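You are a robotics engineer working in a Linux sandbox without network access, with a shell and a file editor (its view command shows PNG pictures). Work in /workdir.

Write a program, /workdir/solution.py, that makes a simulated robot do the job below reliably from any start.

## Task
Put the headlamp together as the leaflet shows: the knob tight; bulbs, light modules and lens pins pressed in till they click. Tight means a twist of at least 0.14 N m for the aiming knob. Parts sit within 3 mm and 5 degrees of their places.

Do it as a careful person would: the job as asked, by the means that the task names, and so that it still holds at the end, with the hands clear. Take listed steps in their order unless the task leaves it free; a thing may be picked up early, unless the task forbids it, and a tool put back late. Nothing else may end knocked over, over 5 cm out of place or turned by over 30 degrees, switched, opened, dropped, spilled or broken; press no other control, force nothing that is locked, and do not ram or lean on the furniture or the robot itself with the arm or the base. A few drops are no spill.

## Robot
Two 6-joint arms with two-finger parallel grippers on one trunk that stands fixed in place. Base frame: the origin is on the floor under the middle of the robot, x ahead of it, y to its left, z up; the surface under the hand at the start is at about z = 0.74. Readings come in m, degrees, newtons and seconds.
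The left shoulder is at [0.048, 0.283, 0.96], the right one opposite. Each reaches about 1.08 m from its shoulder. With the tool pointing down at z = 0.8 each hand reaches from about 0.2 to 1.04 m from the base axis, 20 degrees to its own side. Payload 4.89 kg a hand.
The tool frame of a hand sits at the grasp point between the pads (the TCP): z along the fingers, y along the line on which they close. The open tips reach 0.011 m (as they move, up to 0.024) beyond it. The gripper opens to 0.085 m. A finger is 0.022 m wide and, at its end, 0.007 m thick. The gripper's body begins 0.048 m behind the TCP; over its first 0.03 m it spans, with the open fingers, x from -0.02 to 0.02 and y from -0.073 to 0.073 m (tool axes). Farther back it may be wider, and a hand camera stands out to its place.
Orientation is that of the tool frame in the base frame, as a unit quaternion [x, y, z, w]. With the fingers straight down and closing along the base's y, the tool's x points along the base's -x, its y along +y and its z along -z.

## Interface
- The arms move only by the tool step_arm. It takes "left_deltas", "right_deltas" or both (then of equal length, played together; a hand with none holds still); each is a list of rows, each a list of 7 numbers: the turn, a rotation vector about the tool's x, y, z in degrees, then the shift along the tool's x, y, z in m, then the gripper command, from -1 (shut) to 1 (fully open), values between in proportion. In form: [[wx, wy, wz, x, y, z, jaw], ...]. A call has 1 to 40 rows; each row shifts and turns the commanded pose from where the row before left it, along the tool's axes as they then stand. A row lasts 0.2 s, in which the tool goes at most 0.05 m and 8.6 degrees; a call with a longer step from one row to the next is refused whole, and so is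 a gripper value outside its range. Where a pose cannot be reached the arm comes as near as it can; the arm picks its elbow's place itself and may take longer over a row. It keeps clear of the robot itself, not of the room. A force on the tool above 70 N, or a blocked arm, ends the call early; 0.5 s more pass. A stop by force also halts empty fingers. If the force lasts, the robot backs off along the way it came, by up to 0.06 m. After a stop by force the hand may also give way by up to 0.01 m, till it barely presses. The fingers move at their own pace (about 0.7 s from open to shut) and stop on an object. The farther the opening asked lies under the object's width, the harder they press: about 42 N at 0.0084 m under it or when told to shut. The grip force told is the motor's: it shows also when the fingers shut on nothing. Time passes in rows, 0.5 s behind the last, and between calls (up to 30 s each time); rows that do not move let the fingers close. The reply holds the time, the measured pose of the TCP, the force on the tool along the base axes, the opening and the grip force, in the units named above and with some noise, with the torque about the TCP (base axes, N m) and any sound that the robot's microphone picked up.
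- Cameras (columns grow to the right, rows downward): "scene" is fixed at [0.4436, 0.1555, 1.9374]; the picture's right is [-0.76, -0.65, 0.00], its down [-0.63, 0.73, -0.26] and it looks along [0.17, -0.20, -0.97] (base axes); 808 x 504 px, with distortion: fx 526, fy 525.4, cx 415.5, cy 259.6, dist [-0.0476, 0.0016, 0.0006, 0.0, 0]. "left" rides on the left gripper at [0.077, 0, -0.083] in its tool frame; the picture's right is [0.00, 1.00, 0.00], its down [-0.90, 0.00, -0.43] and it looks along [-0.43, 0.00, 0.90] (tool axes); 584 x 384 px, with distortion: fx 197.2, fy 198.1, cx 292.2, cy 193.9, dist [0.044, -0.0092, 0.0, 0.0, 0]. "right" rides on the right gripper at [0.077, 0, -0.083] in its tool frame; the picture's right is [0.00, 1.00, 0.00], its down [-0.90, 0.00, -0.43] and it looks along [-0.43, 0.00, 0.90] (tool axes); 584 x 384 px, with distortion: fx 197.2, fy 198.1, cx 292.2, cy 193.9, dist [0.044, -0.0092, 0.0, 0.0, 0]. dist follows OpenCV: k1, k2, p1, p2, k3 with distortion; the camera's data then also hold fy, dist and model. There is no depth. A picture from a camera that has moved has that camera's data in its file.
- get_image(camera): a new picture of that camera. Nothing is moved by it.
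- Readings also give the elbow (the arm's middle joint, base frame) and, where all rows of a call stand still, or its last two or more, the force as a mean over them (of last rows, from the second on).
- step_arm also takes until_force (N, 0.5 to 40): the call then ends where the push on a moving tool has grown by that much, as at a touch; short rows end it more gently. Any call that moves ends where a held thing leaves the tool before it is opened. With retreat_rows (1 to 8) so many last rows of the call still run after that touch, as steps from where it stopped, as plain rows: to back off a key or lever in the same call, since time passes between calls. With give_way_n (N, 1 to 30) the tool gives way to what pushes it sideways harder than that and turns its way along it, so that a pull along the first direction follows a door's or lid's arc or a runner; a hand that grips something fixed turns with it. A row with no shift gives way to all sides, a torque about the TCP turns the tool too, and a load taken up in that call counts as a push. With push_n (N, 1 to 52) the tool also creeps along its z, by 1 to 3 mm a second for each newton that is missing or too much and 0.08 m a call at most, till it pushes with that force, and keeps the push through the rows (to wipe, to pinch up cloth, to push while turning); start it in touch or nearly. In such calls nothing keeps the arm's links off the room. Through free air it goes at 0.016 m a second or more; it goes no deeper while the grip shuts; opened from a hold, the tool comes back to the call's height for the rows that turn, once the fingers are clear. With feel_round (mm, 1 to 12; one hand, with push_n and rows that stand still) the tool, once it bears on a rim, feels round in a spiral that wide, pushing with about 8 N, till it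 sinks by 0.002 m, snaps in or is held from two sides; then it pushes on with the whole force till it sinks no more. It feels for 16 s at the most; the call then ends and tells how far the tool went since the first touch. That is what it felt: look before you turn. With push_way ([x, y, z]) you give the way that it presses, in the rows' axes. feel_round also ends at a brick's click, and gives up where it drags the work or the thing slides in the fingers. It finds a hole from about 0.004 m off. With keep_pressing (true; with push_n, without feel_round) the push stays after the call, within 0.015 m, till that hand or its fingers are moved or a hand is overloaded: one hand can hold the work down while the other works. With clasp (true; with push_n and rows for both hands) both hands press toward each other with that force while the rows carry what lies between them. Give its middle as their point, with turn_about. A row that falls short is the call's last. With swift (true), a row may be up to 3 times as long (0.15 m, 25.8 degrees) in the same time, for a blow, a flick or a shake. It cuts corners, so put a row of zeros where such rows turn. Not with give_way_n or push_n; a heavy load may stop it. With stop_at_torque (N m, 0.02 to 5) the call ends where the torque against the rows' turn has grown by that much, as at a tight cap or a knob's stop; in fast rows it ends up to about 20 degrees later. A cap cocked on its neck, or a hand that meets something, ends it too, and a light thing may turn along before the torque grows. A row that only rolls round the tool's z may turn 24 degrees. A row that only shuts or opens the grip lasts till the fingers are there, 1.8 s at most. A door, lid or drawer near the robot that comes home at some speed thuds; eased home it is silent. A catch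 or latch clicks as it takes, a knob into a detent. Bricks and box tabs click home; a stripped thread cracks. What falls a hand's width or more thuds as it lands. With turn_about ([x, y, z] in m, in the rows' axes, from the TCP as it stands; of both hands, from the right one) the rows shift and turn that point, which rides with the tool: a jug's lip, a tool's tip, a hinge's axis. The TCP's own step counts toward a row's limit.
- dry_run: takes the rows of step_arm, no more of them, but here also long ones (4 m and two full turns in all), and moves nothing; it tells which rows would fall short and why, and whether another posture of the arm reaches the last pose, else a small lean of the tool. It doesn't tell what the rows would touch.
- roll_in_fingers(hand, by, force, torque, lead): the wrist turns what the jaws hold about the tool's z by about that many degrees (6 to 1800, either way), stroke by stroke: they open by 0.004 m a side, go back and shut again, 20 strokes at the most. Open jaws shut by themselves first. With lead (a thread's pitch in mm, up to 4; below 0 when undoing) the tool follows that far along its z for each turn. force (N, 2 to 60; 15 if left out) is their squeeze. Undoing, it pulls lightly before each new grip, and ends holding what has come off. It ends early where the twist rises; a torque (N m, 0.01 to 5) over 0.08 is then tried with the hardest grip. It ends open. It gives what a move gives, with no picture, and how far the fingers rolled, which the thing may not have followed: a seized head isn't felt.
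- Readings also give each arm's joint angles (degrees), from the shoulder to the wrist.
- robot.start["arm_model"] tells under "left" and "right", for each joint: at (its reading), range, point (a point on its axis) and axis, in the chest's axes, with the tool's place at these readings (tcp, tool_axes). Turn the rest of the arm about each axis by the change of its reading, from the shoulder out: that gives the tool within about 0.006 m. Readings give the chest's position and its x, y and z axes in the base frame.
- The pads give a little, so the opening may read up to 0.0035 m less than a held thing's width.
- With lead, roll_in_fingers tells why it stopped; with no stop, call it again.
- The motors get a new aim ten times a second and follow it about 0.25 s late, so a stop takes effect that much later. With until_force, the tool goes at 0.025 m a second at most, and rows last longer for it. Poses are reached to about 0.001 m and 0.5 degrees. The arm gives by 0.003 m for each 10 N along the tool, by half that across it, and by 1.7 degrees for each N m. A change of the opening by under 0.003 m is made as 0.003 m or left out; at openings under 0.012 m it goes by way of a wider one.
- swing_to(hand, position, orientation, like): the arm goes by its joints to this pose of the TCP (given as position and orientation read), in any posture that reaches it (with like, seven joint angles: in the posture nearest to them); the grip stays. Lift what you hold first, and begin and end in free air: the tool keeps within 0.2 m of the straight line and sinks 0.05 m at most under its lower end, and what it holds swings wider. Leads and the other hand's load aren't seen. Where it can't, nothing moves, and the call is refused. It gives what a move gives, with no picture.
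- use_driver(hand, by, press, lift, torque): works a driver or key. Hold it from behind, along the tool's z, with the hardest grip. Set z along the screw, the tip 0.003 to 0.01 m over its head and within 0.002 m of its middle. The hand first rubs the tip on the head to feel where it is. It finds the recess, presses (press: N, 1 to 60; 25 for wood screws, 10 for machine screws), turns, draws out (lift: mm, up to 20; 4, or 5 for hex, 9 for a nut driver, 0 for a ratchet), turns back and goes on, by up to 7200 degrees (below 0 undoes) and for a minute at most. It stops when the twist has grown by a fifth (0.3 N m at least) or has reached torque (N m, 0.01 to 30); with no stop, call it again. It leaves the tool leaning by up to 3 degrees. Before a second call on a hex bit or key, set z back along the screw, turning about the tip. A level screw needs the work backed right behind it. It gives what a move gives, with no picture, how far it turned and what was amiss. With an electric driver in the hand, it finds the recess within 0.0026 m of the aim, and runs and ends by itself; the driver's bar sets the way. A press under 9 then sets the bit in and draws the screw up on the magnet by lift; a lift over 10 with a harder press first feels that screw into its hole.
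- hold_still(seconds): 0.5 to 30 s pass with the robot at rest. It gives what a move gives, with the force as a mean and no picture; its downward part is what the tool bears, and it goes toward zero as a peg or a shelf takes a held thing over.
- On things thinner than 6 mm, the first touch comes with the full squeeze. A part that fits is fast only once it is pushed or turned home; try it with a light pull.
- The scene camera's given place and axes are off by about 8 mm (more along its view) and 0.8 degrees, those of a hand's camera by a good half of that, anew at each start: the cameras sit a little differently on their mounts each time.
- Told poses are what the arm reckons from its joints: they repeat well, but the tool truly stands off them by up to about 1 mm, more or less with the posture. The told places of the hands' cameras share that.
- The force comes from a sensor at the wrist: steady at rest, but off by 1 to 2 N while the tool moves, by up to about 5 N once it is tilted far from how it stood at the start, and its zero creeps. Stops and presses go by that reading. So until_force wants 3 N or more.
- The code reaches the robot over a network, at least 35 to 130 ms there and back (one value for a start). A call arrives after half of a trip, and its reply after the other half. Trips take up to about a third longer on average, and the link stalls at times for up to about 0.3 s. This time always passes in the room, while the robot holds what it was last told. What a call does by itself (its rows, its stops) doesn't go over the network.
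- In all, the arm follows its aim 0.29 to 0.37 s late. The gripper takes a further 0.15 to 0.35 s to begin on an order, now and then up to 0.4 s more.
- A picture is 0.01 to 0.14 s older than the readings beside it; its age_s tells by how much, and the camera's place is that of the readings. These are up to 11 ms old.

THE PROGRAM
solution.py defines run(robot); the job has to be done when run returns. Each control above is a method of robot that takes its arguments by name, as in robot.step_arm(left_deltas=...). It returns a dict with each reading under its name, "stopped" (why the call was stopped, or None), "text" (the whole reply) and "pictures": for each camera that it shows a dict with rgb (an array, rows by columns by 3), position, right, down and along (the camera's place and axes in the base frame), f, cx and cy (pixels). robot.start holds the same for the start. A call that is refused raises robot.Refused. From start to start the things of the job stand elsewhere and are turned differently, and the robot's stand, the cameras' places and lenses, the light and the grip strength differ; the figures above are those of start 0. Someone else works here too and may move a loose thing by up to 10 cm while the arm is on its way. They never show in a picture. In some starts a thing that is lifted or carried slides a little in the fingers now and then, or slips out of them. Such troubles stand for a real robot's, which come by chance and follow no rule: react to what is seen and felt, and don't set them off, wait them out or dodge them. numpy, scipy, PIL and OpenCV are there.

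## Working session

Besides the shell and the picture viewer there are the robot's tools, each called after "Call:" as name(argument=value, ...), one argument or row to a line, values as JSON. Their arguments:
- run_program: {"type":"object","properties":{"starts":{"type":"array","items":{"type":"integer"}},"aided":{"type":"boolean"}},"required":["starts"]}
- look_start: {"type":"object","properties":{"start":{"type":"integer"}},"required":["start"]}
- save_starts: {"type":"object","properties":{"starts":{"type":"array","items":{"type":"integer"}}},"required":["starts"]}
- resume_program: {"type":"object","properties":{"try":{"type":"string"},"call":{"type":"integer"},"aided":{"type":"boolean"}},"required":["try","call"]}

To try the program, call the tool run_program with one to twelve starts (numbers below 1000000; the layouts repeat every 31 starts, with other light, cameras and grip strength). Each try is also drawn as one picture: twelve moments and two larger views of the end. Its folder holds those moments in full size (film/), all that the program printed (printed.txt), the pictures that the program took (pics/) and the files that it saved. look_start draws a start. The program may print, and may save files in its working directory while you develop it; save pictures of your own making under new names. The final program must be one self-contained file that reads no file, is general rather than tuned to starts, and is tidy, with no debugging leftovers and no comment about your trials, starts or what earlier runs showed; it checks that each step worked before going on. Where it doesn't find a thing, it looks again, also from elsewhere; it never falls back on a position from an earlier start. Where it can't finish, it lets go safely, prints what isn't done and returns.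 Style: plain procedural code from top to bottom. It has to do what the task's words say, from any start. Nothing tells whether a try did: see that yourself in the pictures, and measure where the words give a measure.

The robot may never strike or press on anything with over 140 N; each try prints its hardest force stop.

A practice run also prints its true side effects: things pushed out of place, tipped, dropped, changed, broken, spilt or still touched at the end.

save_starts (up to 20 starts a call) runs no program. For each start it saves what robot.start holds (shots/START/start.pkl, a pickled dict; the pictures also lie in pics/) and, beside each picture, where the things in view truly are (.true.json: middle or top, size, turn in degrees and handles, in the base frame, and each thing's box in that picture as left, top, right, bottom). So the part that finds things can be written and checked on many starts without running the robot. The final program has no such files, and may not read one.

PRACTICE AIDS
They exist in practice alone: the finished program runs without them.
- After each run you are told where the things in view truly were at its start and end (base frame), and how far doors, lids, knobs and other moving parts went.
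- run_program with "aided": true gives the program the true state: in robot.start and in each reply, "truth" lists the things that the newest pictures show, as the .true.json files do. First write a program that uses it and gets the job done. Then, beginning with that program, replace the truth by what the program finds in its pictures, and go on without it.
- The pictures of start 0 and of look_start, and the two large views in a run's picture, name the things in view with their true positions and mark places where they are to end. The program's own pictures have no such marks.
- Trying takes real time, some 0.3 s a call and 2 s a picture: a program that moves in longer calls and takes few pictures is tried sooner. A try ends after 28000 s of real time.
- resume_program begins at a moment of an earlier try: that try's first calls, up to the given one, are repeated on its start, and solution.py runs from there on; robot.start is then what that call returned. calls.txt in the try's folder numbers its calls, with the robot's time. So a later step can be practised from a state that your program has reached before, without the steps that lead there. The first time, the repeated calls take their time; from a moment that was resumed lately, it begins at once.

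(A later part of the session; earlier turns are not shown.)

```bash
cd /workdir; cat src/20_arm.py src/25_room.py src/30_motion.py
```

```text
# ---------------------------------------------------------------- the arms

SIDE = {"left": 1.0, "right": -1.0}
OTHER = {"left": "right", "right": "left"}
JOINT_LIMITS = np.array([[-165, -85, 12, -60, 20, -170], [165, 105, 158, 265, 160, 170]])
TOOL_DOWN = np.diag([-1.0, 1.0, -1.0])
CAMERA_MOUNT = pose([77, 0, -83.3], turn("y", -25.5) @ turn("z", 90))
FULLY_OPEN = 85.0


def tip(opening):
    """How far the finger tips reach beyond the TCP."""
    return np.sqrt(57.5 ** 2 - (opening / 2 - 5.5) ** 2) - 33


def arm_base(hand):
    return np.array([60, 420 * SIDE[hand], 960])


def joints_for(hand, T):
    """Joint angles for tool poses (NaN out of reach), and points along the wrist and the forearm in the base frame."""
    T, side = S[hand]["bench"] @ T, SIDE[hand]
    x, y, z, p = (T[..., :3, i] for i in range(4))
    wrist = p - 242 * z - arm_base(hand)
    with np.errstate(invalid="ignore"):
        heading = np.arctan2(wrist[..., 1], wrist[..., 0]) + side * np.arcsin(134 / np.hypot(wrist[..., 0], wrist[..., 1]))
        ahead = np.stack([np.cos(heading), np.sin(heading), 0 * heading], -1)
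        across = np.cross(UP, ahead)
        link = unit(np.cross(z, across))
        knuckle = wrist - 100 * link
        out, high = (knuckle * ahead).sum(-1), knuckle[..., 2]
        bend = np.arccos((out ** 2 + high ** 2 - 425 ** 2 - 392 ** 2) / (2 * 425 * 392))
        lean = np.arctan2(out, high) - np.arctan2(392 * np.sin(bend), 425 + 392 * np.cos(bend))
        angles = [-side * heading, lean, bend, lean + bend + np.arctan2(link[..., 2], (link * ahead).sum(-1)),
                  np.arccos(-side * (z * across).sum(-1)), -side * np.arctan2((y * link).sum(-1), -(x * link).sum(-1))]
    elbow = 425 * (np.sin(lean)[..., None] * ahead + np.cos(lean)[..., None] * UP)
    forearm = knuckle + 127 * side * across
    links = [wrist + 55 * z, wrist, knuckle, (knuckle + forearm) / 2, forearm, (3 * forearm + elbow) / 4, (forearm + elbow) / 2]
    return np.degrees(np.stack(angles, -1)), np.stack(links, -2) + arm_base(hand)


def tool_for(hand, joints):
    """Tool poses for joint angles."""
    side = SIDE[hand]
    q = np.radians(joints).T[..., None]
    ahead = np.cos(q[0]) * [1, 0, 0] - side * np.sin(q[0]) * np.array([0, 1, 0])
    across = np.cross(UP, ahead)
    link = np.cos(q[3] - q[1] - q[2]) * ahead + np.sin(q[3] - q[1] - q[2]) * UP
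    z = -side * np.cos(q[4]) * across + np.sin(q[4]) * np.cross(across, link)
    x = -np.cos(q[5]) * link + side * np.sin(q[5]) * np.cross(z, link)
    p = (arm_base(hand) + (425 * np.sin(q[1]) + 392 * np.sin(q[1] + q[2])) * ahead - 134 * side * across
         + (425 * np.cos(q[1]) + 392 * np.cos(q[1] + q[2])) * UP + 100 * link + 242 * z)
    return inverse(S[hand]["bench"]) @ pose(p, np.stack([x, np.cross(z, x), z], -1))


@functools.lru_cache(64)
def hand_points(opening):
    """Points on the fingers and points on the rest of the hand, in the tool frame."""
    y, z = opening / 2, tip(opening)
    fingers = np.concatenate([grid([-11, -5.5, 0, 5.5, 11], [y, y + 3.5, y + 7], [z]),
                              grid([-11, 11], [y, y + 7], z - np.array([4, 8, 13, 19, 27, 36])),
                              grid([-8, 0, 8], [y + 13], z - np.array([6, 12, 20, 30])),
                              grid([-14, 0, 14], [y + 1, y + 9, y + 17], [z - 38]),
                              grid([-14, 14], [y + 25], [z - 43]), grid([-14, 0, 14], [y + 32], [z - 47])])
    ring = turn("z", np.arange(0, 180, 22.5)) @ np.array([38, 0, 0])
    body = np.concatenate([grid([-20, 20], [y + 7], [z - 46]), grid([-20, 20], [y / 2 + 10], [z / 2 - 60]),
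                           grid([-7, 7], [y / 2 + 50], [z - 65]), grid([-7, 7], [67], [z - 90]),
                           grid([-15, 15], [0, 18], [-48]), grid([66, 82, 98], [0, 15], [-84, -112]), grid([50], [6], [-105]),
                           grid([-56, -35], [0, 18], [-83, -120])] + [ring + [0, 0, level] for level in (-98, -125, -155)])
    return [np.concatenate([points, points * [1, -1, 1]]) for points in (fingers, body)]


# ---------------------------------------------------------------- free room above the bench

MAP_CORNER = np.array([-400, -720])
MAP_SIZE = (900, 1440)
MARGINS = (0, 1, 2, 3, 5, 8, 14)


def disc(radius):
    return (np.hypot(*np.mgrid[-radius:radius + 1, -radius:radius + 1]) <= radius + 0.3).astype(np.uint8)


def skin(shape, step):
    """Points all over the shape's surface."""
    corners = np.array([[[x - max(a, b if form == "cone" else 0), y - (b if form == "box" else max(a, b)), z0],
                         [x + max(a, b if form == "cone" else 0), y + (b if form == "box" else max(a, b)), z1]]
                        for form, x, y, z0, z1, a, b, _ in shape])
    low, high = corners[:, 0].min(0), corners[:, 1].max(0)
    points = grid(*(np.linspace(a, b, int((b - a) / step) + 2) for a, b in zip(low, high))).astype(np.float32)
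    d = depth(shape, points)
    return points[(d < 0.15) & (d > -step)]


def model_parts():
    """For each kind of part: its skin, a few points that span it, and coloured spots with their normals."""
    S["skins"], S["hulls"], S["spots"] = {}, {}, {}
    for kind, shape in PARTS.items():
        points = S["skins"][kind] = skin(shape, 1.2 if kind in PLATES else 0.7)
        cells = np.floor(points / (14 if kind in PLATES else 5))
        order = np.argsort(-np.linalg.norm(points, axis=1))
        S["hulls"][kind] = points[order[np.unique(cells[order], axis=0, return_index=True)[1]]]
        spots = np.random.default_rng(0).choice(points, 4000)
        normals = np.stack([depth(shape, spots + d) - depth(shape, spots - d) for d in 1.5 * np.eye(3)], -1) / 3
        solids = [body for body in shape if body[-1] != "hole"]
        colours = np.array([body[-1] for body in solids])[np.argmin([depth([body], spots) for body in solids], axis=0)]
        picks = {colour: np.flatnonzero((colours == colour) & (abs(normals).max(1) > 0.55))[:70] for colour in set(colours)}
        S["spots"][kind] = {colour: (spots[i], unit(normals[i])) for colour, i in picks.items()}


def stamp(points):
    """The heights of a body seen from above, widened by each margin, and where they belong in the map."""
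    cells = np.round(points[:, :2] - MAP_CORNER).astype(int)
    inside = ((cells > MARGINS[-1]) & (cells < np.array(MAP_SIZE) - MARGINS[-1] - 1)).all(1)
    if not inside.any():
        return (slice(None), slice(0), slice(0)), np.zeros((len(MARGINS), 0, 0), np.float32)
    cells, low = cells[inside], cells[inside].min(0) - MARGINS[-1]
    patch = np.full(cells.max(0) - low + MARGINS[-1] + 1, -100, np.float32)
    np.maximum.at(patch, tuple((cells - low).T), points[inside, 2])
    patch = cv2.morphologyEx(patch, cv2.MORPH_CLOSE, np.ones((3, 3), np.uint8))
    window = (slice(None), *(slice(a, a + n) for a, n in zip(low, patch.shape)))
    return window, np.array([cv2.dilate(patch, disc(margin)) for margin in MARGINS])


def map_fixtures(leaflet_known):
    """Heights of the table, the fixtures, the wall, what may stand at the sides, and wherever the leaflet may lean."""
    x, y = np.mgrid[:MAP_SIZE[0], :MAP_SIZE[1]] + MAP_CORNER[:, None, None]
    ground = np.where(x > TABLE[0] - 10, 0, -100).astype(np.float32)
    ground[abs(y) > TABLE[3] + 30] = 90
    if not leaflet_known:
        ground = np.where((x > 150) & (abs(y) < 480), np.minimum((x - 150) * 2, 290), ground)
    ground[x > TABLE[1] + 30] = 800
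    for _, cx, cy, _, top, a, b, colour in (body for shape in FIXTURES + [MASK_RAILS] for body in shape if body[0] == "box"):
        area = (abs(x - cx) <= a) & (abs(y - cy) <= b)
        if colour != "hole":
            ground[area] = np.maximum(ground[area], top)
    ground[(abs(x) < 54) & (abs(y) < 116)] = 36.5
    ground[np.hypot(x - STUD[0], y - STUD[1]) < 3] = 62
    S["fixed heights"] = np.array([cv2.dilate(ground.astype(np.float32), disc(margin)) for margin in MARGINS])


def map_room(leave_out=()):
    """Heights of the fixtures and of the loose things, and the ground taken by the clear lens (1) or a small thing (2)."""
    heights, S["taken"] = S["fixed heights"].copy(), np.zeros(MAP_SIZE, np.uint8)
    for thing in S["things"]:
        if thing["pose"] is not None and not thing["hand"] and not any(thing is other for other in leave_out):
            if thing.get("stamped") is not thing["pose"]:
                thing["stamped"], thing["stamp"] = thing["pose"], stamp(carry(thing["pose"], S["skins"][thing["kind"]]))
            window, patch = thing["stamp"]
            heights[window] = np.maximum(heights[window], patch)
            S["taken"][window[1:]][patch[MARGINS.index(5)] > -100] |= {"mask": 0, "clear lens": 1}.get(thing["kind"], 2)
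    S["heights"] = heights
    S["wide heights"] = cv2.dilate(np.ascontiguousarray(heights[-1, ::10, ::10]), disc(4))


def read_map(layer, points):
    cells = np.clip(np.round(points[..., :2] - MAP_CORNER), 0, np.array(MAP_SIZE) - 1).astype(int)
    return layer[cells[..., 0], cells[..., 1]]


def height_at(points, margin=0):
    return read_map(S["heights"][MARGINS.index(margin)], points)


def headroom(T, points, margin):
    """By how much the lowest of the points, carried by each pose, clears what lies within the margin."""
    rows = shifted(T, np.r_[0.5 - MAP_CORNER, 0])[..., :3, :].astype(np.float32)
    x, y, z = (rows[..., i, :] @ np.c_[points, np.ones(len(points))].T.astype(np.float32) for i in range(3))
    cells = x.astype(np.int32) * MAP_SIZE[1] + y.astype(np.int32)
    return (z - S["heights"][MARGINS.index(margin)].take(cells, mode="clip")).min(-1)


def arm_room(hand, T):
    """By how much the wrist and the forearm clear the bench at each tool pose; far below zero where the arm cannot be."""
    joints, links = joints_for(hand, T)
    possible = ((joints > JOINT_LIMITS[0]) & (joints < JOINT_LIMITS[1])).all(-1)
    links = np.nan_to_num(links)
    possible &= ((links[..., 0] > 240) | (links[..., 2] > 880)).all(-1)
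    for name in SIDE:
        axis = np.linalg.norm((links - arm_base(name))[..., :2], axis=-1)
        possible &= ((axis > 190) | (links[..., 2] > 1150))[..., :3].all(-1)
    world = carry(inverse(S[hand]["bench"]), links)
    cells = np.clip(np.round((world[..., :2] - MAP_CORNER) / 10), 0, np.array(S["wide heights"].shape) - 1).astype(int)
    return np.where(possible, (world[..., 2] - 60 - S["wide heights"][cells[..., 0], cells[..., 1]]).min(-1), -1e3)


def lift_needed(T, width, load, gap):
    """How far each tool pose must be raised for the hand and its load to pass everything, even a stray bowl, with that gap."""
    fingers, body = hand_points(width)
    world = carry(T, np.concatenate([fingers[::2], body, load]))
    return np.maximum(gap + np.maximum(height_at(world, MARGINS[-1]), 36) - world[..., 2], 0).max(-1)


# ---------------------------------------------------------------- moving

class Trouble(Exception):
    """A step did not go as planned, and may be tried again."""


class Stuck(Exception):
    """There is no way to go on."""


def act(control, **arguments):
    try:
        S["reply"] = getattr(S["robot"], control)(**arguments)
    except S["robot"].Refused as refusal:
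        raise Trouble(f"the robot refused: {refusal}")
    S["clicked"] |= any(word in S["reply"]["text"].partition("heard")[2] for word in ("snap", "click"))
    return S["reply"]


def told_tool(hand):
    reply = S["reply"]
    return pose(np.array(reply[hand + "_position"]) * 1000, Rotation.from_quat(reply[hand + "_orientation"]).as_matrix())


def tool(hand):
    return inverse(S[hand]["bench"]) @ told_tool(hand)


def opening(hand):
    return S["reply"][hand + "_opening"] * 1000


def held(hand):
    return next((thing for thing in S["things"] if thing["hand"] == hand), None)


def load_points(hand):
    thing = held(hand)
    return carry(inverse(thing["grasp"]), S["hulls"][thing["kind"]]) if thing else np.zeros((0, 3))


def play(hand, poses, **options):
    """Runs one row for each pose. Tells why the move ended early, or None."""
    jaw = float(np.clip(S[hand]["jaw"] / FULLY_OPEN * 2 - 1, -1, 1))
    steps = inverse(np.concatenate([tool(hand)[None], poses[:-1]])) @ poses
    rows = np.c_[Rotation.from_matrix(steps[:, :3, :3]).as_rotvec(degrees=True), steps[:, :3, 3] / 1000]
    rows = [row + [jaw] for row in np.where(abs(rows) < 1e-7, 0, rows).tolist()]
    for first in range(0, len(rows), 40):
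        stopped = act("step_arm", **{hand + "_deltas": rows[first:first + 40]}, **options)["stopped"]
        if stopped:
            break
    thing = held(hand)
    if thing and (opening(hand) < 2 or "left the tool" in (stopped or "")):
        thing["hand"], thing["pose"], thing["last"] = None, None, (tool(hand) @ inverse(thing["grasp"]))[:3, 3]
        raise Trouble(f"the {thing['kind']} slipped out of the fingers")
    return stopped


def along(path, speed, ease=True):
    """Poses along a path, a row apart, setting out and arriving gently."""
    turns = Rotation.from_matrix(path[:, :3, :3])
    steps = turns[:-1].inv() * turns[1:]
    effort = np.maximum(np.linalg.norm(np.diff(path[:, :3, 3], axis=0), axis=1) / speed, np.degrees(steps.magnitude()) / 8)
    effort = np.r_[0, np.cumsum(effort + 1e-6)]
    count = int(np.ceil(effort[-1])) + 2 * (ease and effort[-1] > 0.7)
    rates = np.minimum(np.minimum(np.arange(count) + 1, count - np.arange(count)) / 3, 1) if ease else np.ones(count)
    at = np.interp(np.cumsum(rates) / rates.sum() * effort[-1], effort, np.arange(len(path)))
    i = np.minimum(at.astype(int), len(path) - 2)
    part = (at - i)[:, None]
    return pose(path[i, :3, 3] * (1 - part) + path[i + 1, :3, 3] * part,
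                (turns[i] * Rotation.from_rotvec(steps[i].as_rotvec() * part)).as_matrix())


def move(hand, goal, speed=25, **options):
    """Goes straight to a pose, at so many mm a row."""
    return play(hand, along(np.array([tool(hand), goal]), speed, "until_force" not in options), **options)


def descend(hand, goal, beyond):
    """Feels its way straight down to a pose and that much beyond. Tells whether it touched, and how far above the pose."""
    high = tool(hand)[2, 3] - goal[2, 3]
    slow = min(high, 14)
    levels = np.r_[np.linspace(high, slow, int((high - slow) / 5) + 2)[1:], np.linspace(slow, -beyond, int((slow + beyond) / 1.6) + 2)[1:]]
    touched = play(hand, shifted(goal, levels[:, None] * UP), until_force=4.5)
    return bool(touched), tool(hand)[2, 3] - goal[2, 3]


def rise(hand, by):
    move(hand, shifted(tool(hand), by * UP), 12)


def straight_down(hand):
    return (-tool(hand)[2, :3]).tolist()


def settle(hand, goal):
    """Takes out what is left of the way to a pose; of the last millimetre only a part, since the joints stick and then jump."""
    for _ in range(3):
        error = inverse(tool(hand)) @ goal
        far = np.linalg.norm(error[:3, 3])
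        if far > 0.5 or angle_of(error[:3, :3]) > 0.45:
            move(hand, shifted(goal, (tool(hand) - goal)[:3, 3] * 0.4 * (far < 1.5)))


def set_jaw(hand, width):
    S[hand]["jaw"] = width
    play(hand, tool(hand)[None])


def route(hand, start, goal, width, load, gap):
    """A path from over the start to over the goal that keeps as low as the gap allows, or None."""
    ends = joints_for(hand, np.array([start, goal]))[0]
    if np.isnan(ends).any():
        return None
    span = np.linalg.norm(goal[:3, 3] - start[:3, 3])
    s = np.linspace(0, 1, 2 + int(max(span / 8, abs(ends[1] - ends[0]).max() / 2.5)))[:, None]
    swung = tool_for(hand, ends[0] + s * (ends[1] - ends[0]))
    straight = pose(start[:3, 3] + s * (goal[:3, 3] - start[:3, 3]), swung[:, :3, :3])
    for path in (straight, swung):
        for extra in (0, 40, 100):
            room = arm_room(hand, path)
            level = path[:, 2, 3] + np.maximum(lift_needed(path, width, load, gap + extra), np.where(room > -500, 10 - room, 0))
            level = (level - 4 * abs(np.arange(len(s)) - np.arange(len(s))[:, None])).max(1)
            raised = shifted(path, (level - path[:, 2, 3])[:, None] * UP)
            steps = abs(np.diff(joints_for(hand, raised)[0], axis=0))
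            if (arm_room(hand, raised)[1:] > 0).all() and steps.max() < 20:
                return raised
    return None


def travel(hand, goal, width=None):
    """Goes up, across and down to a pose in free air, and opens empty fingers to that width on the way."""
    if not S[OTHER[hand]]["parked"] and not S[hand]["parking"]:
        park(OTHER[hand])
    map_room()
    S[hand]["parked"] = False
    loaded = held(hand) is not None
    path = route(hand, tool(hand), goal, max(opening(hand), width or 0), load_points(hand), 14 if loaded else 20)
    if path is None:
        raise Trouble("there is no way to the next pose")
    if path[0, 2, 3] > tool(hand)[2, 3] + 2:
        move(hand, path[0], 20)
    if width is not None:
        S[hand]["jaw"] = width
    stopped = play(hand, along(np.concatenate([tool(hand)[None], path[1:]]), 30 if loaded else 42))
    if not stopped and path[-1, 2, 3] > goal[2, 3] + 0.5:
        stopped = move(hand, goal, 15)
    if stopped or np.linalg.norm(tool(hand)[:3, 3] - goal[:3, 3]) > 8:
        raise Trouble(f"the {hand} arm did not get to its pose ({stopped})")


def park(hand):
    S[hand]["parking"] = True
    try:
        travel(hand, tool_for(hand, np.array([[-60.0, -10, 112, 102, 90, -30]]))[0])
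    finally:
        S[hand]["parking"] = False
    S[hand]["parked"] = True
```

```bash
cd /workdir; cat src/50_plan.py
```

```text
# ---------------------------------------------------------------- planning

REGRASP = 2.5  # what putting a part down and taking it again costs, beside the costs of tight or awkward poses


def grasp_family(kind, width, centre, axes, price=0):
    """Grasps that shut along the axes' y about that point of the part: from all sides, at many depths and offsets."""
    lean, offset, deep = grid(np.r_[-165:181:15, -20, -8, 8, 20], np.arange(-10, 11, 2.5), (1.5, 2.7, 4, 5.5, 7, 9, 12)).T
    R = axes @ turn("y", lean) @ TOOL_DOWN
    G = pose(centre - (R @ np.c_[offset, 0 * offset, tip(width) - deep][..., None])[..., 0], R)
    points = S["skins"][kind][::3] - centre
    points = points[abs(points @ axes[:, 1]) > width / 2 - 1][:2500]
    across = points @ axes[:, 1]
    x, _, z = np.moveaxis(carry(inverse(G), points + centre), -1, 0)
    inset = np.minimum(11 - abs(x), tip(width) - z)
    wider = abs(across) > width / 2 + 0.5
    touching = ~wider & (abs(points @ axes[:, 2]) < 14)
    hold = np.minimum(*(np.clip(inset[:, touching & (across * side > 0)] / 4, 0, 1).mean(1) for side in (1, -1)))
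    hold *= (inset[:, wider] < -0.7).all(1)
    keep = hold > 0.13 * hold.max()
    fitting = (price == 0) & ((abs(lean) <= 30) if kind != "knob" else (lean == 0) & (offset == 0))
    cost = price + 4 * (1 - np.sqrt(hold / hold.max())) + (offset / 10) ** 2 * 0.3
    return {"width": width, "poses": G[keep], "cost": cost[keep], "lean": lean[keep], "fitting": fitting[keep]}


def corner_family(kind, angle):
    """Grasps over two opposite corners of a flat part, for drawing it out of a narrow place."""
    axes = turn("x", angle)
    across = S["skins"][kind] @ axes[:, 1]
    ends = [S["skins"][kind][abs(across - end) < 0.3].mean(0) for end in (across.min(), across.max())]
    return grasp_family(kind, np.ptp(across), np.mean(ends, 0), axes, 3.5)


def plate_family(kind, width, places, spins):
    """Grasps from above with the finger tips about level with the plate's underside."""
    rows = [(x, y, spin, below) for x, y in places for spin in spins for below in (-1.6, -0.8, 0.8, 2.5)]
    x, y, spin, below = np.array(rows).T
    G = pose(np.c_[x, y, PARTS[kind][0][3] - below + tip(width)], turn("z", spin) @ TOOL_DOWN)
    return {"width": width, "poses": G, "cost": 0.3 * (2.5 - below) + abs(y) / 60 * (kind == "mask"), "lean": 0 * x, "fitting": x == x}


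def model_grasps():
    flat, edgewise, lengthwise = np.eye(3), turn("z", 90), turn("x", 90)
    bulbs = [(13.4, 8, flat), (18, -5, flat, 0.8), (12, -14, flat, 1.5), (39.7, 0, lengthwise, 3)]
    across = {"white bulb": bulbs, "amber bulb": bulbs,
              "light module": [(26, 14, flat), (14, 14, edgewise), (26, -2, flat, 0.5), (12, -19, flat, 2), (48, 0, lengthwise, 1.5)],
              "lens pin": [(16, 10.5, flat), (6, -5, flat, 2), (31, 0, lengthwise, 2)],
              "knob": [(26, 3, flat), (20, 0, lengthwise, 1)], "bowl": [(58, 13.5, flat)],
              "amber cover": [(58, 3, flat)], "projector lens": [(58, -3.5, flat)]}
    S["grasps"] = {kind: [grasp_family(kind, width, z * UP, *rest) for width, z, *rest in rows] for kind, rows in across.items()}
    S["grasps"]["light module"] += [corner_family("light module", angle) for angle in (-65, -45, -30, 30, 45, 65)]
    S["grasps"]["mask"] = [plate_family("mask", 46.5, [(-35.5, 0)], (90, -90))]
    S["grasps"]["clear lens"] = [plate_family("clear lens", 24, [(x * 80 / 76, y) for x, y in EARS], (0, 180))]


def look_alikes(kind, T):
    """The poses in which the part fills the same room."""
    if kind in ROUND:
        return T @ pose(R=turn("z", np.degrees(np.arctan2(T[2, 1], T[2, 0] + 1e-6)) + np.arange(0, 360, 10)))
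    return T @ pose(R=turn("z", [0] if kind == "mask" else [0, 180]))


def workable(y, z):
    """Whether a tool whose y and z axes rise by so much points far enough down and shuts about level."""
    return (z < -0.42) & (abs(y) < 0.36)


def pose_costs(hand, T, width):
    """How tight or awkward it is to have the hand at each pose and to work the fingers there; infinite where it cannot be."""
    cost = np.full(len(T), np.inf)
    i = np.flatnonzero(workable(T[:, 2, 1], T[:, 2, 2]))
    (shut, _), (wide, body) = hand_points(width), hand_points(width + 7)
    i = i[headroom(T[i], shut[np.isclose(shut[:, 2], tip(width))], 0) > 0.6]
    i = i[headroom(T[i], wide, 0) > 0.9]
    i = i[headroom(T[i], body, 5) > 3]
    if not len(i):
        return cost
    i = i[(arm_room(hand, T[i]) > 0) & (arm_room(hand, shifted(T[i], 55 * UP)) > 0)]
    joints = joints_for(hand, T[i])[0]
    strain = np.clip(1 - np.minimum(joints - JOINT_LIMITS[0], JOINT_LIMITS[1] - joints) / 20, 0, 1).sum(1)
    strain += np.clip(3 - joints[:, 2] / 10, 0, None)
    crossing = np.maximum(-SIDE[hand] * (S["bench"] @ T[i])[:, 1, 3], 0) / 500
    base = strain + crossing + (1 + T[i, 2, 2]) + 5 * T[i, 2, 1] ** 2
    for margin, price in zip(MARGINS, (5, 2, 0.9, 0.4, 0.1, 0)):
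        gap = headroom(T[i], wide, margin)
        i, base, gap = i[gap > 0.9], base[gap > 0.9], gap[gap > 0.9]
        cost[i] = np.minimum(cost[i], base + price + 0.6 * np.clip(2.2 - gap, 0, None))
    return cost


def holding_costs(hand, kind, T, grasps, width):
    """For each grasp, the least cost of holding the part with it at that pose, and the tool's pose then."""
    alike = look_alikes(kind, T)
    a, g = np.nonzero(workable(alike[:, 2] @ grasps[:, :, 1].T, alike[:, 2] @ grasps[:, :, 2].T))
    cost = np.full((len(alike), len(grasps)), np.inf)
    if len(a):
        cost[a, g] = pose_costs(hand, alike[a] @ grasps[g], width)
    return cost.min(0), alike[cost.argmin(0)] @ grasps


def best_pick(kind, T, targets, failed=()):
    """The cheapest way to take the part from that pose to one of the targets: cost, hand, tool pose, grasp, width, and
    whether that target is the goal."""
    best = (np.inf,)
    for family in S["grasps"][kind]:
        for hand in S["hands"]:
            i = np.flatnonzero(family["fitting"] | any(not target["final"] for target in targets))
            i = i[family["cost"][i] < best[0] - min((target["onward"] for target in targets), default=0)]
            cost, tools = holding_costs(hand, kind, T, family["poses"][i], family["width"])
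            cost += family["cost"][i] + 0.15 * S[hand]["parked"]
            for tried in failed:
                cost += 2.5 * (angle_of(tools[:, :3, :3] @ tried[:3, :3].T) < 12)
            for target in targets:
                so_far = cost + target["onward"]
                if target["final"]:
                    so_far += np.where(family["fitting"][i], abs(family["lean"][i]) / 5, np.inf)
                usable = np.flatnonzero(so_far < best[0])
                total = so_far[usable] + holding_costs(hand, kind, target["pose"], family["poses"][i[usable]], family["width"])[0]
                if total.min(initial=np.inf) < best[0]:
                    k = usable[total.argmin()]
                    best = (total.min(), hand, tools[k], family["poses"][i[k]], family["width"], target["final"])
    return best


def choose_spots(x, y, z, worth, apart):
    """The worthiest place that both arms reach well, and one more for each arm; all well apart."""
    points, worth = np.stack([x, y, z], -1)[worth > -np.inf].astype(float), worth[worth > -np.inf]
    above = pose(points + 50 * UP, TOOL_DOWN)
    reached = [(arm_room(hand, above) > 0) & (joints_for(hand, above)[0][:, 2] > 45) for hand in S["hands"]]
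    worth = worth + 0.4 * sum(reached) - np.hypot(*points[:, :2].T) / 600
    spots = []
    for usable in [np.all(reached, 0)] + reached:
        for spot in spots:
            usable = usable & (np.linalg.norm(points - spot, axis=1) > apart)
        if usable.any():
            spots.append(points[usable][worth[usable].argmax()])
    return spots


def free_spots(kind, rests, yaws):
    """Poses for putting a small part down on open, level ground."""
    x, y = np.mgrid[:MAP_SIZE[0]:5, :MAP_SIZE[1]:5] + MAP_CORNER[:, None, None]
    heights = S["heights"][MARGINS.index(3), ::5, ::5]
    board = (heights == LEFT_BOARD[0][4]) & (x < -75)
    table = (heights == 0) & (x > TABLE[0] + 10) & (x < 150) & (abs(y) < TABLE[3] - 10)
    room = np.maximum(*(cv2.erode(ground.astype(np.uint8), np.ones((19, 19), np.uint8)) for ground in (board, table)))
    worth = np.where(room, 2 * cv2.blur((board | table).astype(np.float32), (37, 37)), -np.inf)
    return [resting(kind, pose(p, turn("z", yaw) @ R)) for p in choose_spots(x, y, heights, worth, 130) for R in rests for yaw in yaws]


def plate_spots(kind):
    """Poses in which a plate lies level and well borne, clear of the small things and of the holders that are still needed."""
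    x, y = np.mgrid[:MAP_SIZE[0]:5, :MAP_SIZE[1]:5] + MAP_CORNER[:, None, None]
    heights = np.ascontiguousarray(S["heights"][0, ::5, ::5])
    near = S["heights"][MARGINS.index(5), ::5, ::5]
    barred = (S["taken"][::5, ::5] > (kind == "mask")) | (near > 55) | (abs(y) > TABLE[3]) | (x < TABLE[0] - 25) | (x > 190)
    barred |= (abs(x + 180) < 70) & (abs(y + 300) < 125)
    if any(thing["kind"] in BULBS and not thing["done"] for thing in S["things"]):
        barred |= (abs(x + 60) < 40) & (abs(y - 290) < 100)
    clearance = cv2.distanceTransform((S["taken"][::5, ::5] < 2).astype(np.uint8), cv2.DIST_L2, 3) * 5
    poses = []
    for yaw in (0, 90):
        a, b = np.roll((12, 24) if kind == "mask" else (18, 26), yaw // 90)
        under = np.ones((2 * a + 1, 2 * b + 1), np.uint8)
        top = cv2.dilate(np.ascontiguousarray(near), under)
        fine = cv2.dilate(barred.astype(np.uint8), under) == 0
        for i, j in grid([-1, 1], [-1, 1]):
            quarter = (np.arange(-a, a + 1)[:, None] * i > 3) & (np.arange(-b, b + 1) * j > 3)
            fine &= cv2.dilate(heights, quarter.astype(np.uint8)) > top - 1.5
        worth = np.where(fine, np.minimum(cv2.erode(clearance, under), 60) / 20 - (top > 30), -np.inf)
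        spots = choose_spots(x, y, top + 2.5 - PARTS[kind][0][3], worth, 90)
        poses += [pose(p, turn("z", yaw + half)) for p in spots for half in (0, 180)]
    return poses


def target(T, onward, final=False):
    return {"pose": T, "onward": onward, "final": final}


def upright_poses(kind):
    if kind not in CLICKING:
        return plate_spots(kind) if kind in PLATES else free_spots(kind, RESTS[kind][:1], [0])
    return [pose(p) for p in HOLDERS[kind] if height_at(np.array(p), 14) == read_map(S["fixed heights"][0], np.array(p))]


def lying_poses(kind):
    sides = {"bowl": RESTS["bowl"][1:2], "knob": RESTS["knob"][1:2]}.get(kind, RESTS[kind][:kind in CLICKING])
    return free_spots(kind, sides, range(0, 360, 45))


def plan(thing, goal, leave_out=()):
    """How to take the thing and where it may go next: to its goal, upright, on its side, or as it lies but in the open.

    Without a goal it is only put out of the way.
    """
    kind, T = thing["kind"], thing["pose"]
    map_room([thing, *leave_out])
    stages = [upright_poses, lying_poses, lambda kind: free_spots(kind, [T[:3, :3]] * (kind not in PLATES), range(0, 360, 90))]
    if goal is None:
        targets = [target(P, 2 * stage) for stage, poses in enumerate(stages[kind in CLICKING:]) for P in poses(kind)
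                   if np.linalg.norm(P[:3, 3] - T[:3, 3]) > 60]
        return best_pick(kind, T, targets, thing["failed"]), targets
    targets = [target(shifted(goal, 7 * UP * (kind == "knob")), 0, final=True)]
    best, ahead = best_pick(kind, T, targets, thing["failed"]), list(targets)
    for poses, enough in zip(stages, (4.5, 7.5, 14)):
        if best[0] > enough:
            further = [target(P, best_pick(kind, P, ahead)[0] + REGRASP) for P in poses(kind) if np.linalg.norm(P - T) > 15]
            further = sorted((t for t in further if t["onward"] < np.inf), key=lambda t: t["onward"])
            targets, ahead = targets + further, ahead + further[:1 if len(ahead) == 1 else 4]
            best = best_pick(kind, T, targets, thing["failed"])
    return best, targets


def lying_on(thing):
    """A loose thing that lies over this one, or None."""
    points = carry(thing["pose"], S["hulls"][thing["kind"]] * 0.85)
    for other in S["things"]:
        if other is not thing and other["pose"] is not None and not other["done"] and other["last"][2] > thing["last"][2] + 3:
            above = carry(inverse(other["pose"]), points[:, None] + np.arange(2, 40, 3)[:, None] * UP)
            if (depth(PARTS[other["kind"]], above) < 0).any():
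                return other
    return None


def tips_on(point):
    """Tool poses that set the shut finger tips on a point from above, and their costs."""
    yaw, lean, x, y = grid(np.arange(0, 360, 15), (0, -20, 20, -40, 40), (-6, 0, 6), (-4, 0, 4)).T
    R = turn("z", yaw) @ TOOL_DOWN @ turn("y", lean)
    contact = np.c_[np.where(lean, -11 * np.sign(lean), x), y, 0 * x + tip(0)]
    return pose(point - (R @ contact[..., None])[..., 0], R), abs(x) / 8 + abs(y) / 4 + abs(lean) / 12


def taking_costs(thing, shifts):
    """About what it costs to get the fingers round the thing after each shift."""
    costs = np.full(len(shifts), np.inf)
    for family in S["grasps"][thing["kind"]]:
        tools = look_alikes(thing["kind"], thing["pose"])[:, None] @ family["poses"][::5]
        a, g = np.nonzero(workable(tools[..., 2, 1] * 3, tools[..., 2, 2]))
        moved = shifted(tools[a, g], shifts[:, None]).reshape(-1, 4, 4)
        for hand in S["hands"]:
            cost = pose_costs(hand, moved, family["width"]).reshape(len(shifts), -1) + family["cost"][::5][g]
            costs = np.minimum(costs, cost.min(1, initial=np.inf))
    return costs


def plan_drag(thing, leave_out=()):
    """How to draw a small thing under the shut finger tips to where it is easier to take: hand, tool pose, shift; or None."""
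    map_room([thing, *leave_out])
    points = carry(thing["pose"], S["skins"][thing["kind"]])
    hull = carry(thing["pose"], S["hulls"][thing["kind"]] * 0.9)
    tools, costs = tips_on(points[points[:, 2] > points[:, 2].max() - 0.7].mean(0))
    rooms = np.array([arm_room(hand, tools) - 30 * S[hand]["parked"] for hand in S["hands"]])
    costs = np.where(rooms.max(0) > 0, costs, np.inf)
    blocked = (S["heights"][0] > points[:, 2].min() + 4) | (S["heights"][0] < 0)
    clearance = cv2.distanceTransform(1 - blocked.astype(np.uint8), cv2.DIST_L2, 3)
    options = []
    for way in turn("z", np.arange(0, 360, 22.5))[:, :, 0]:
        open_way = costs.copy()
        for length in range(0, 121, 5):
            moved = hull + length * way
            i = np.flatnonzero(np.isfinite(open_way))
            open_way[i[headroom(shifted(tools[i], length * way), np.concatenate(hand_points(0)), 1) < 1]] = np.inf
            if ((height_at(moved) > np.maximum(moved[:, 2], height_at(hull)) + 1).any() or height_at(moved.mean(0) + 15 * way) < 0
                    or open_way.min() == np.inf):
                break
            if length in (10, 15, 20, 30, 40, 55, 70, 90, 120):
                options.append((open_way.min() + length / 40 - min(read_map(clearance, moved).min(), 24) / 8, open_way.argmin(), length * way))
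    taking = taking_costs(thing, np.array([np.zeros(3)] + [option[2] for option in options]))
    totals = [(cost + option[0], *option[1:]) for cost, option in zip(taking[1:], options) if cost < taking[0] - 1.5]
    if not totals:
        return None
    _, i, shift = min(totals, key=lambda total: total[0])
    return S["hands"][rooms[:, i].argmax()], tools[i], shift


def next_move(thing, goal, levels=3):
    """The thing to move next, with its pick and targets: this one, or one that is in its way. No targets: it is to be dragged."""
    blockers, best = [lying_on(thing)], (np.inf,)
    if blockers[0] is None:
        best, targets = plan(thing, goal)
        if best[0] < 14:
            return thing, best, targets
        draggable = thing["kind"] not in PLATES and thing["drags"] < 4
        drag = draggable and plan_drag(thing)
        if drag:
            return thing, drag, None
        others = [other for other in S["things"] if other is not thing and other["pose"] is not None and not other["done"]]
        gaps = [depth(PARTS[other["kind"]], carry(inverse(other["pose"]), thing["last"])) for other in others]
        near = [others[i] for i in np.argsort(gaps)[:3] if gaps[i] < 70]
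        blockers = [other for other in near if plan(thing, goal, [other])[0][0] < min(best[0] - 3, 18)]
        if best[0] == np.inf:
            blockers += [other for other in near if draggable and plan_drag(thing, [other])] + near
    for blocker in blockers[:4 * (levels > 0)]:
        if not blocker["fresh"]:
            look_closely(blocker)
        if blocker["pose"] is None:
            return next_move(thing, goal, levels - 1)
        if blocker["moves"] < 4:
            with contextlib.suppress(Trouble):
                return next_move(blocker, None, levels - 1)
    if best[0] == np.inf:
        raise Trouble(f"the {thing['kind']} cannot be taken where it lies")
    return thing, best, targets
```

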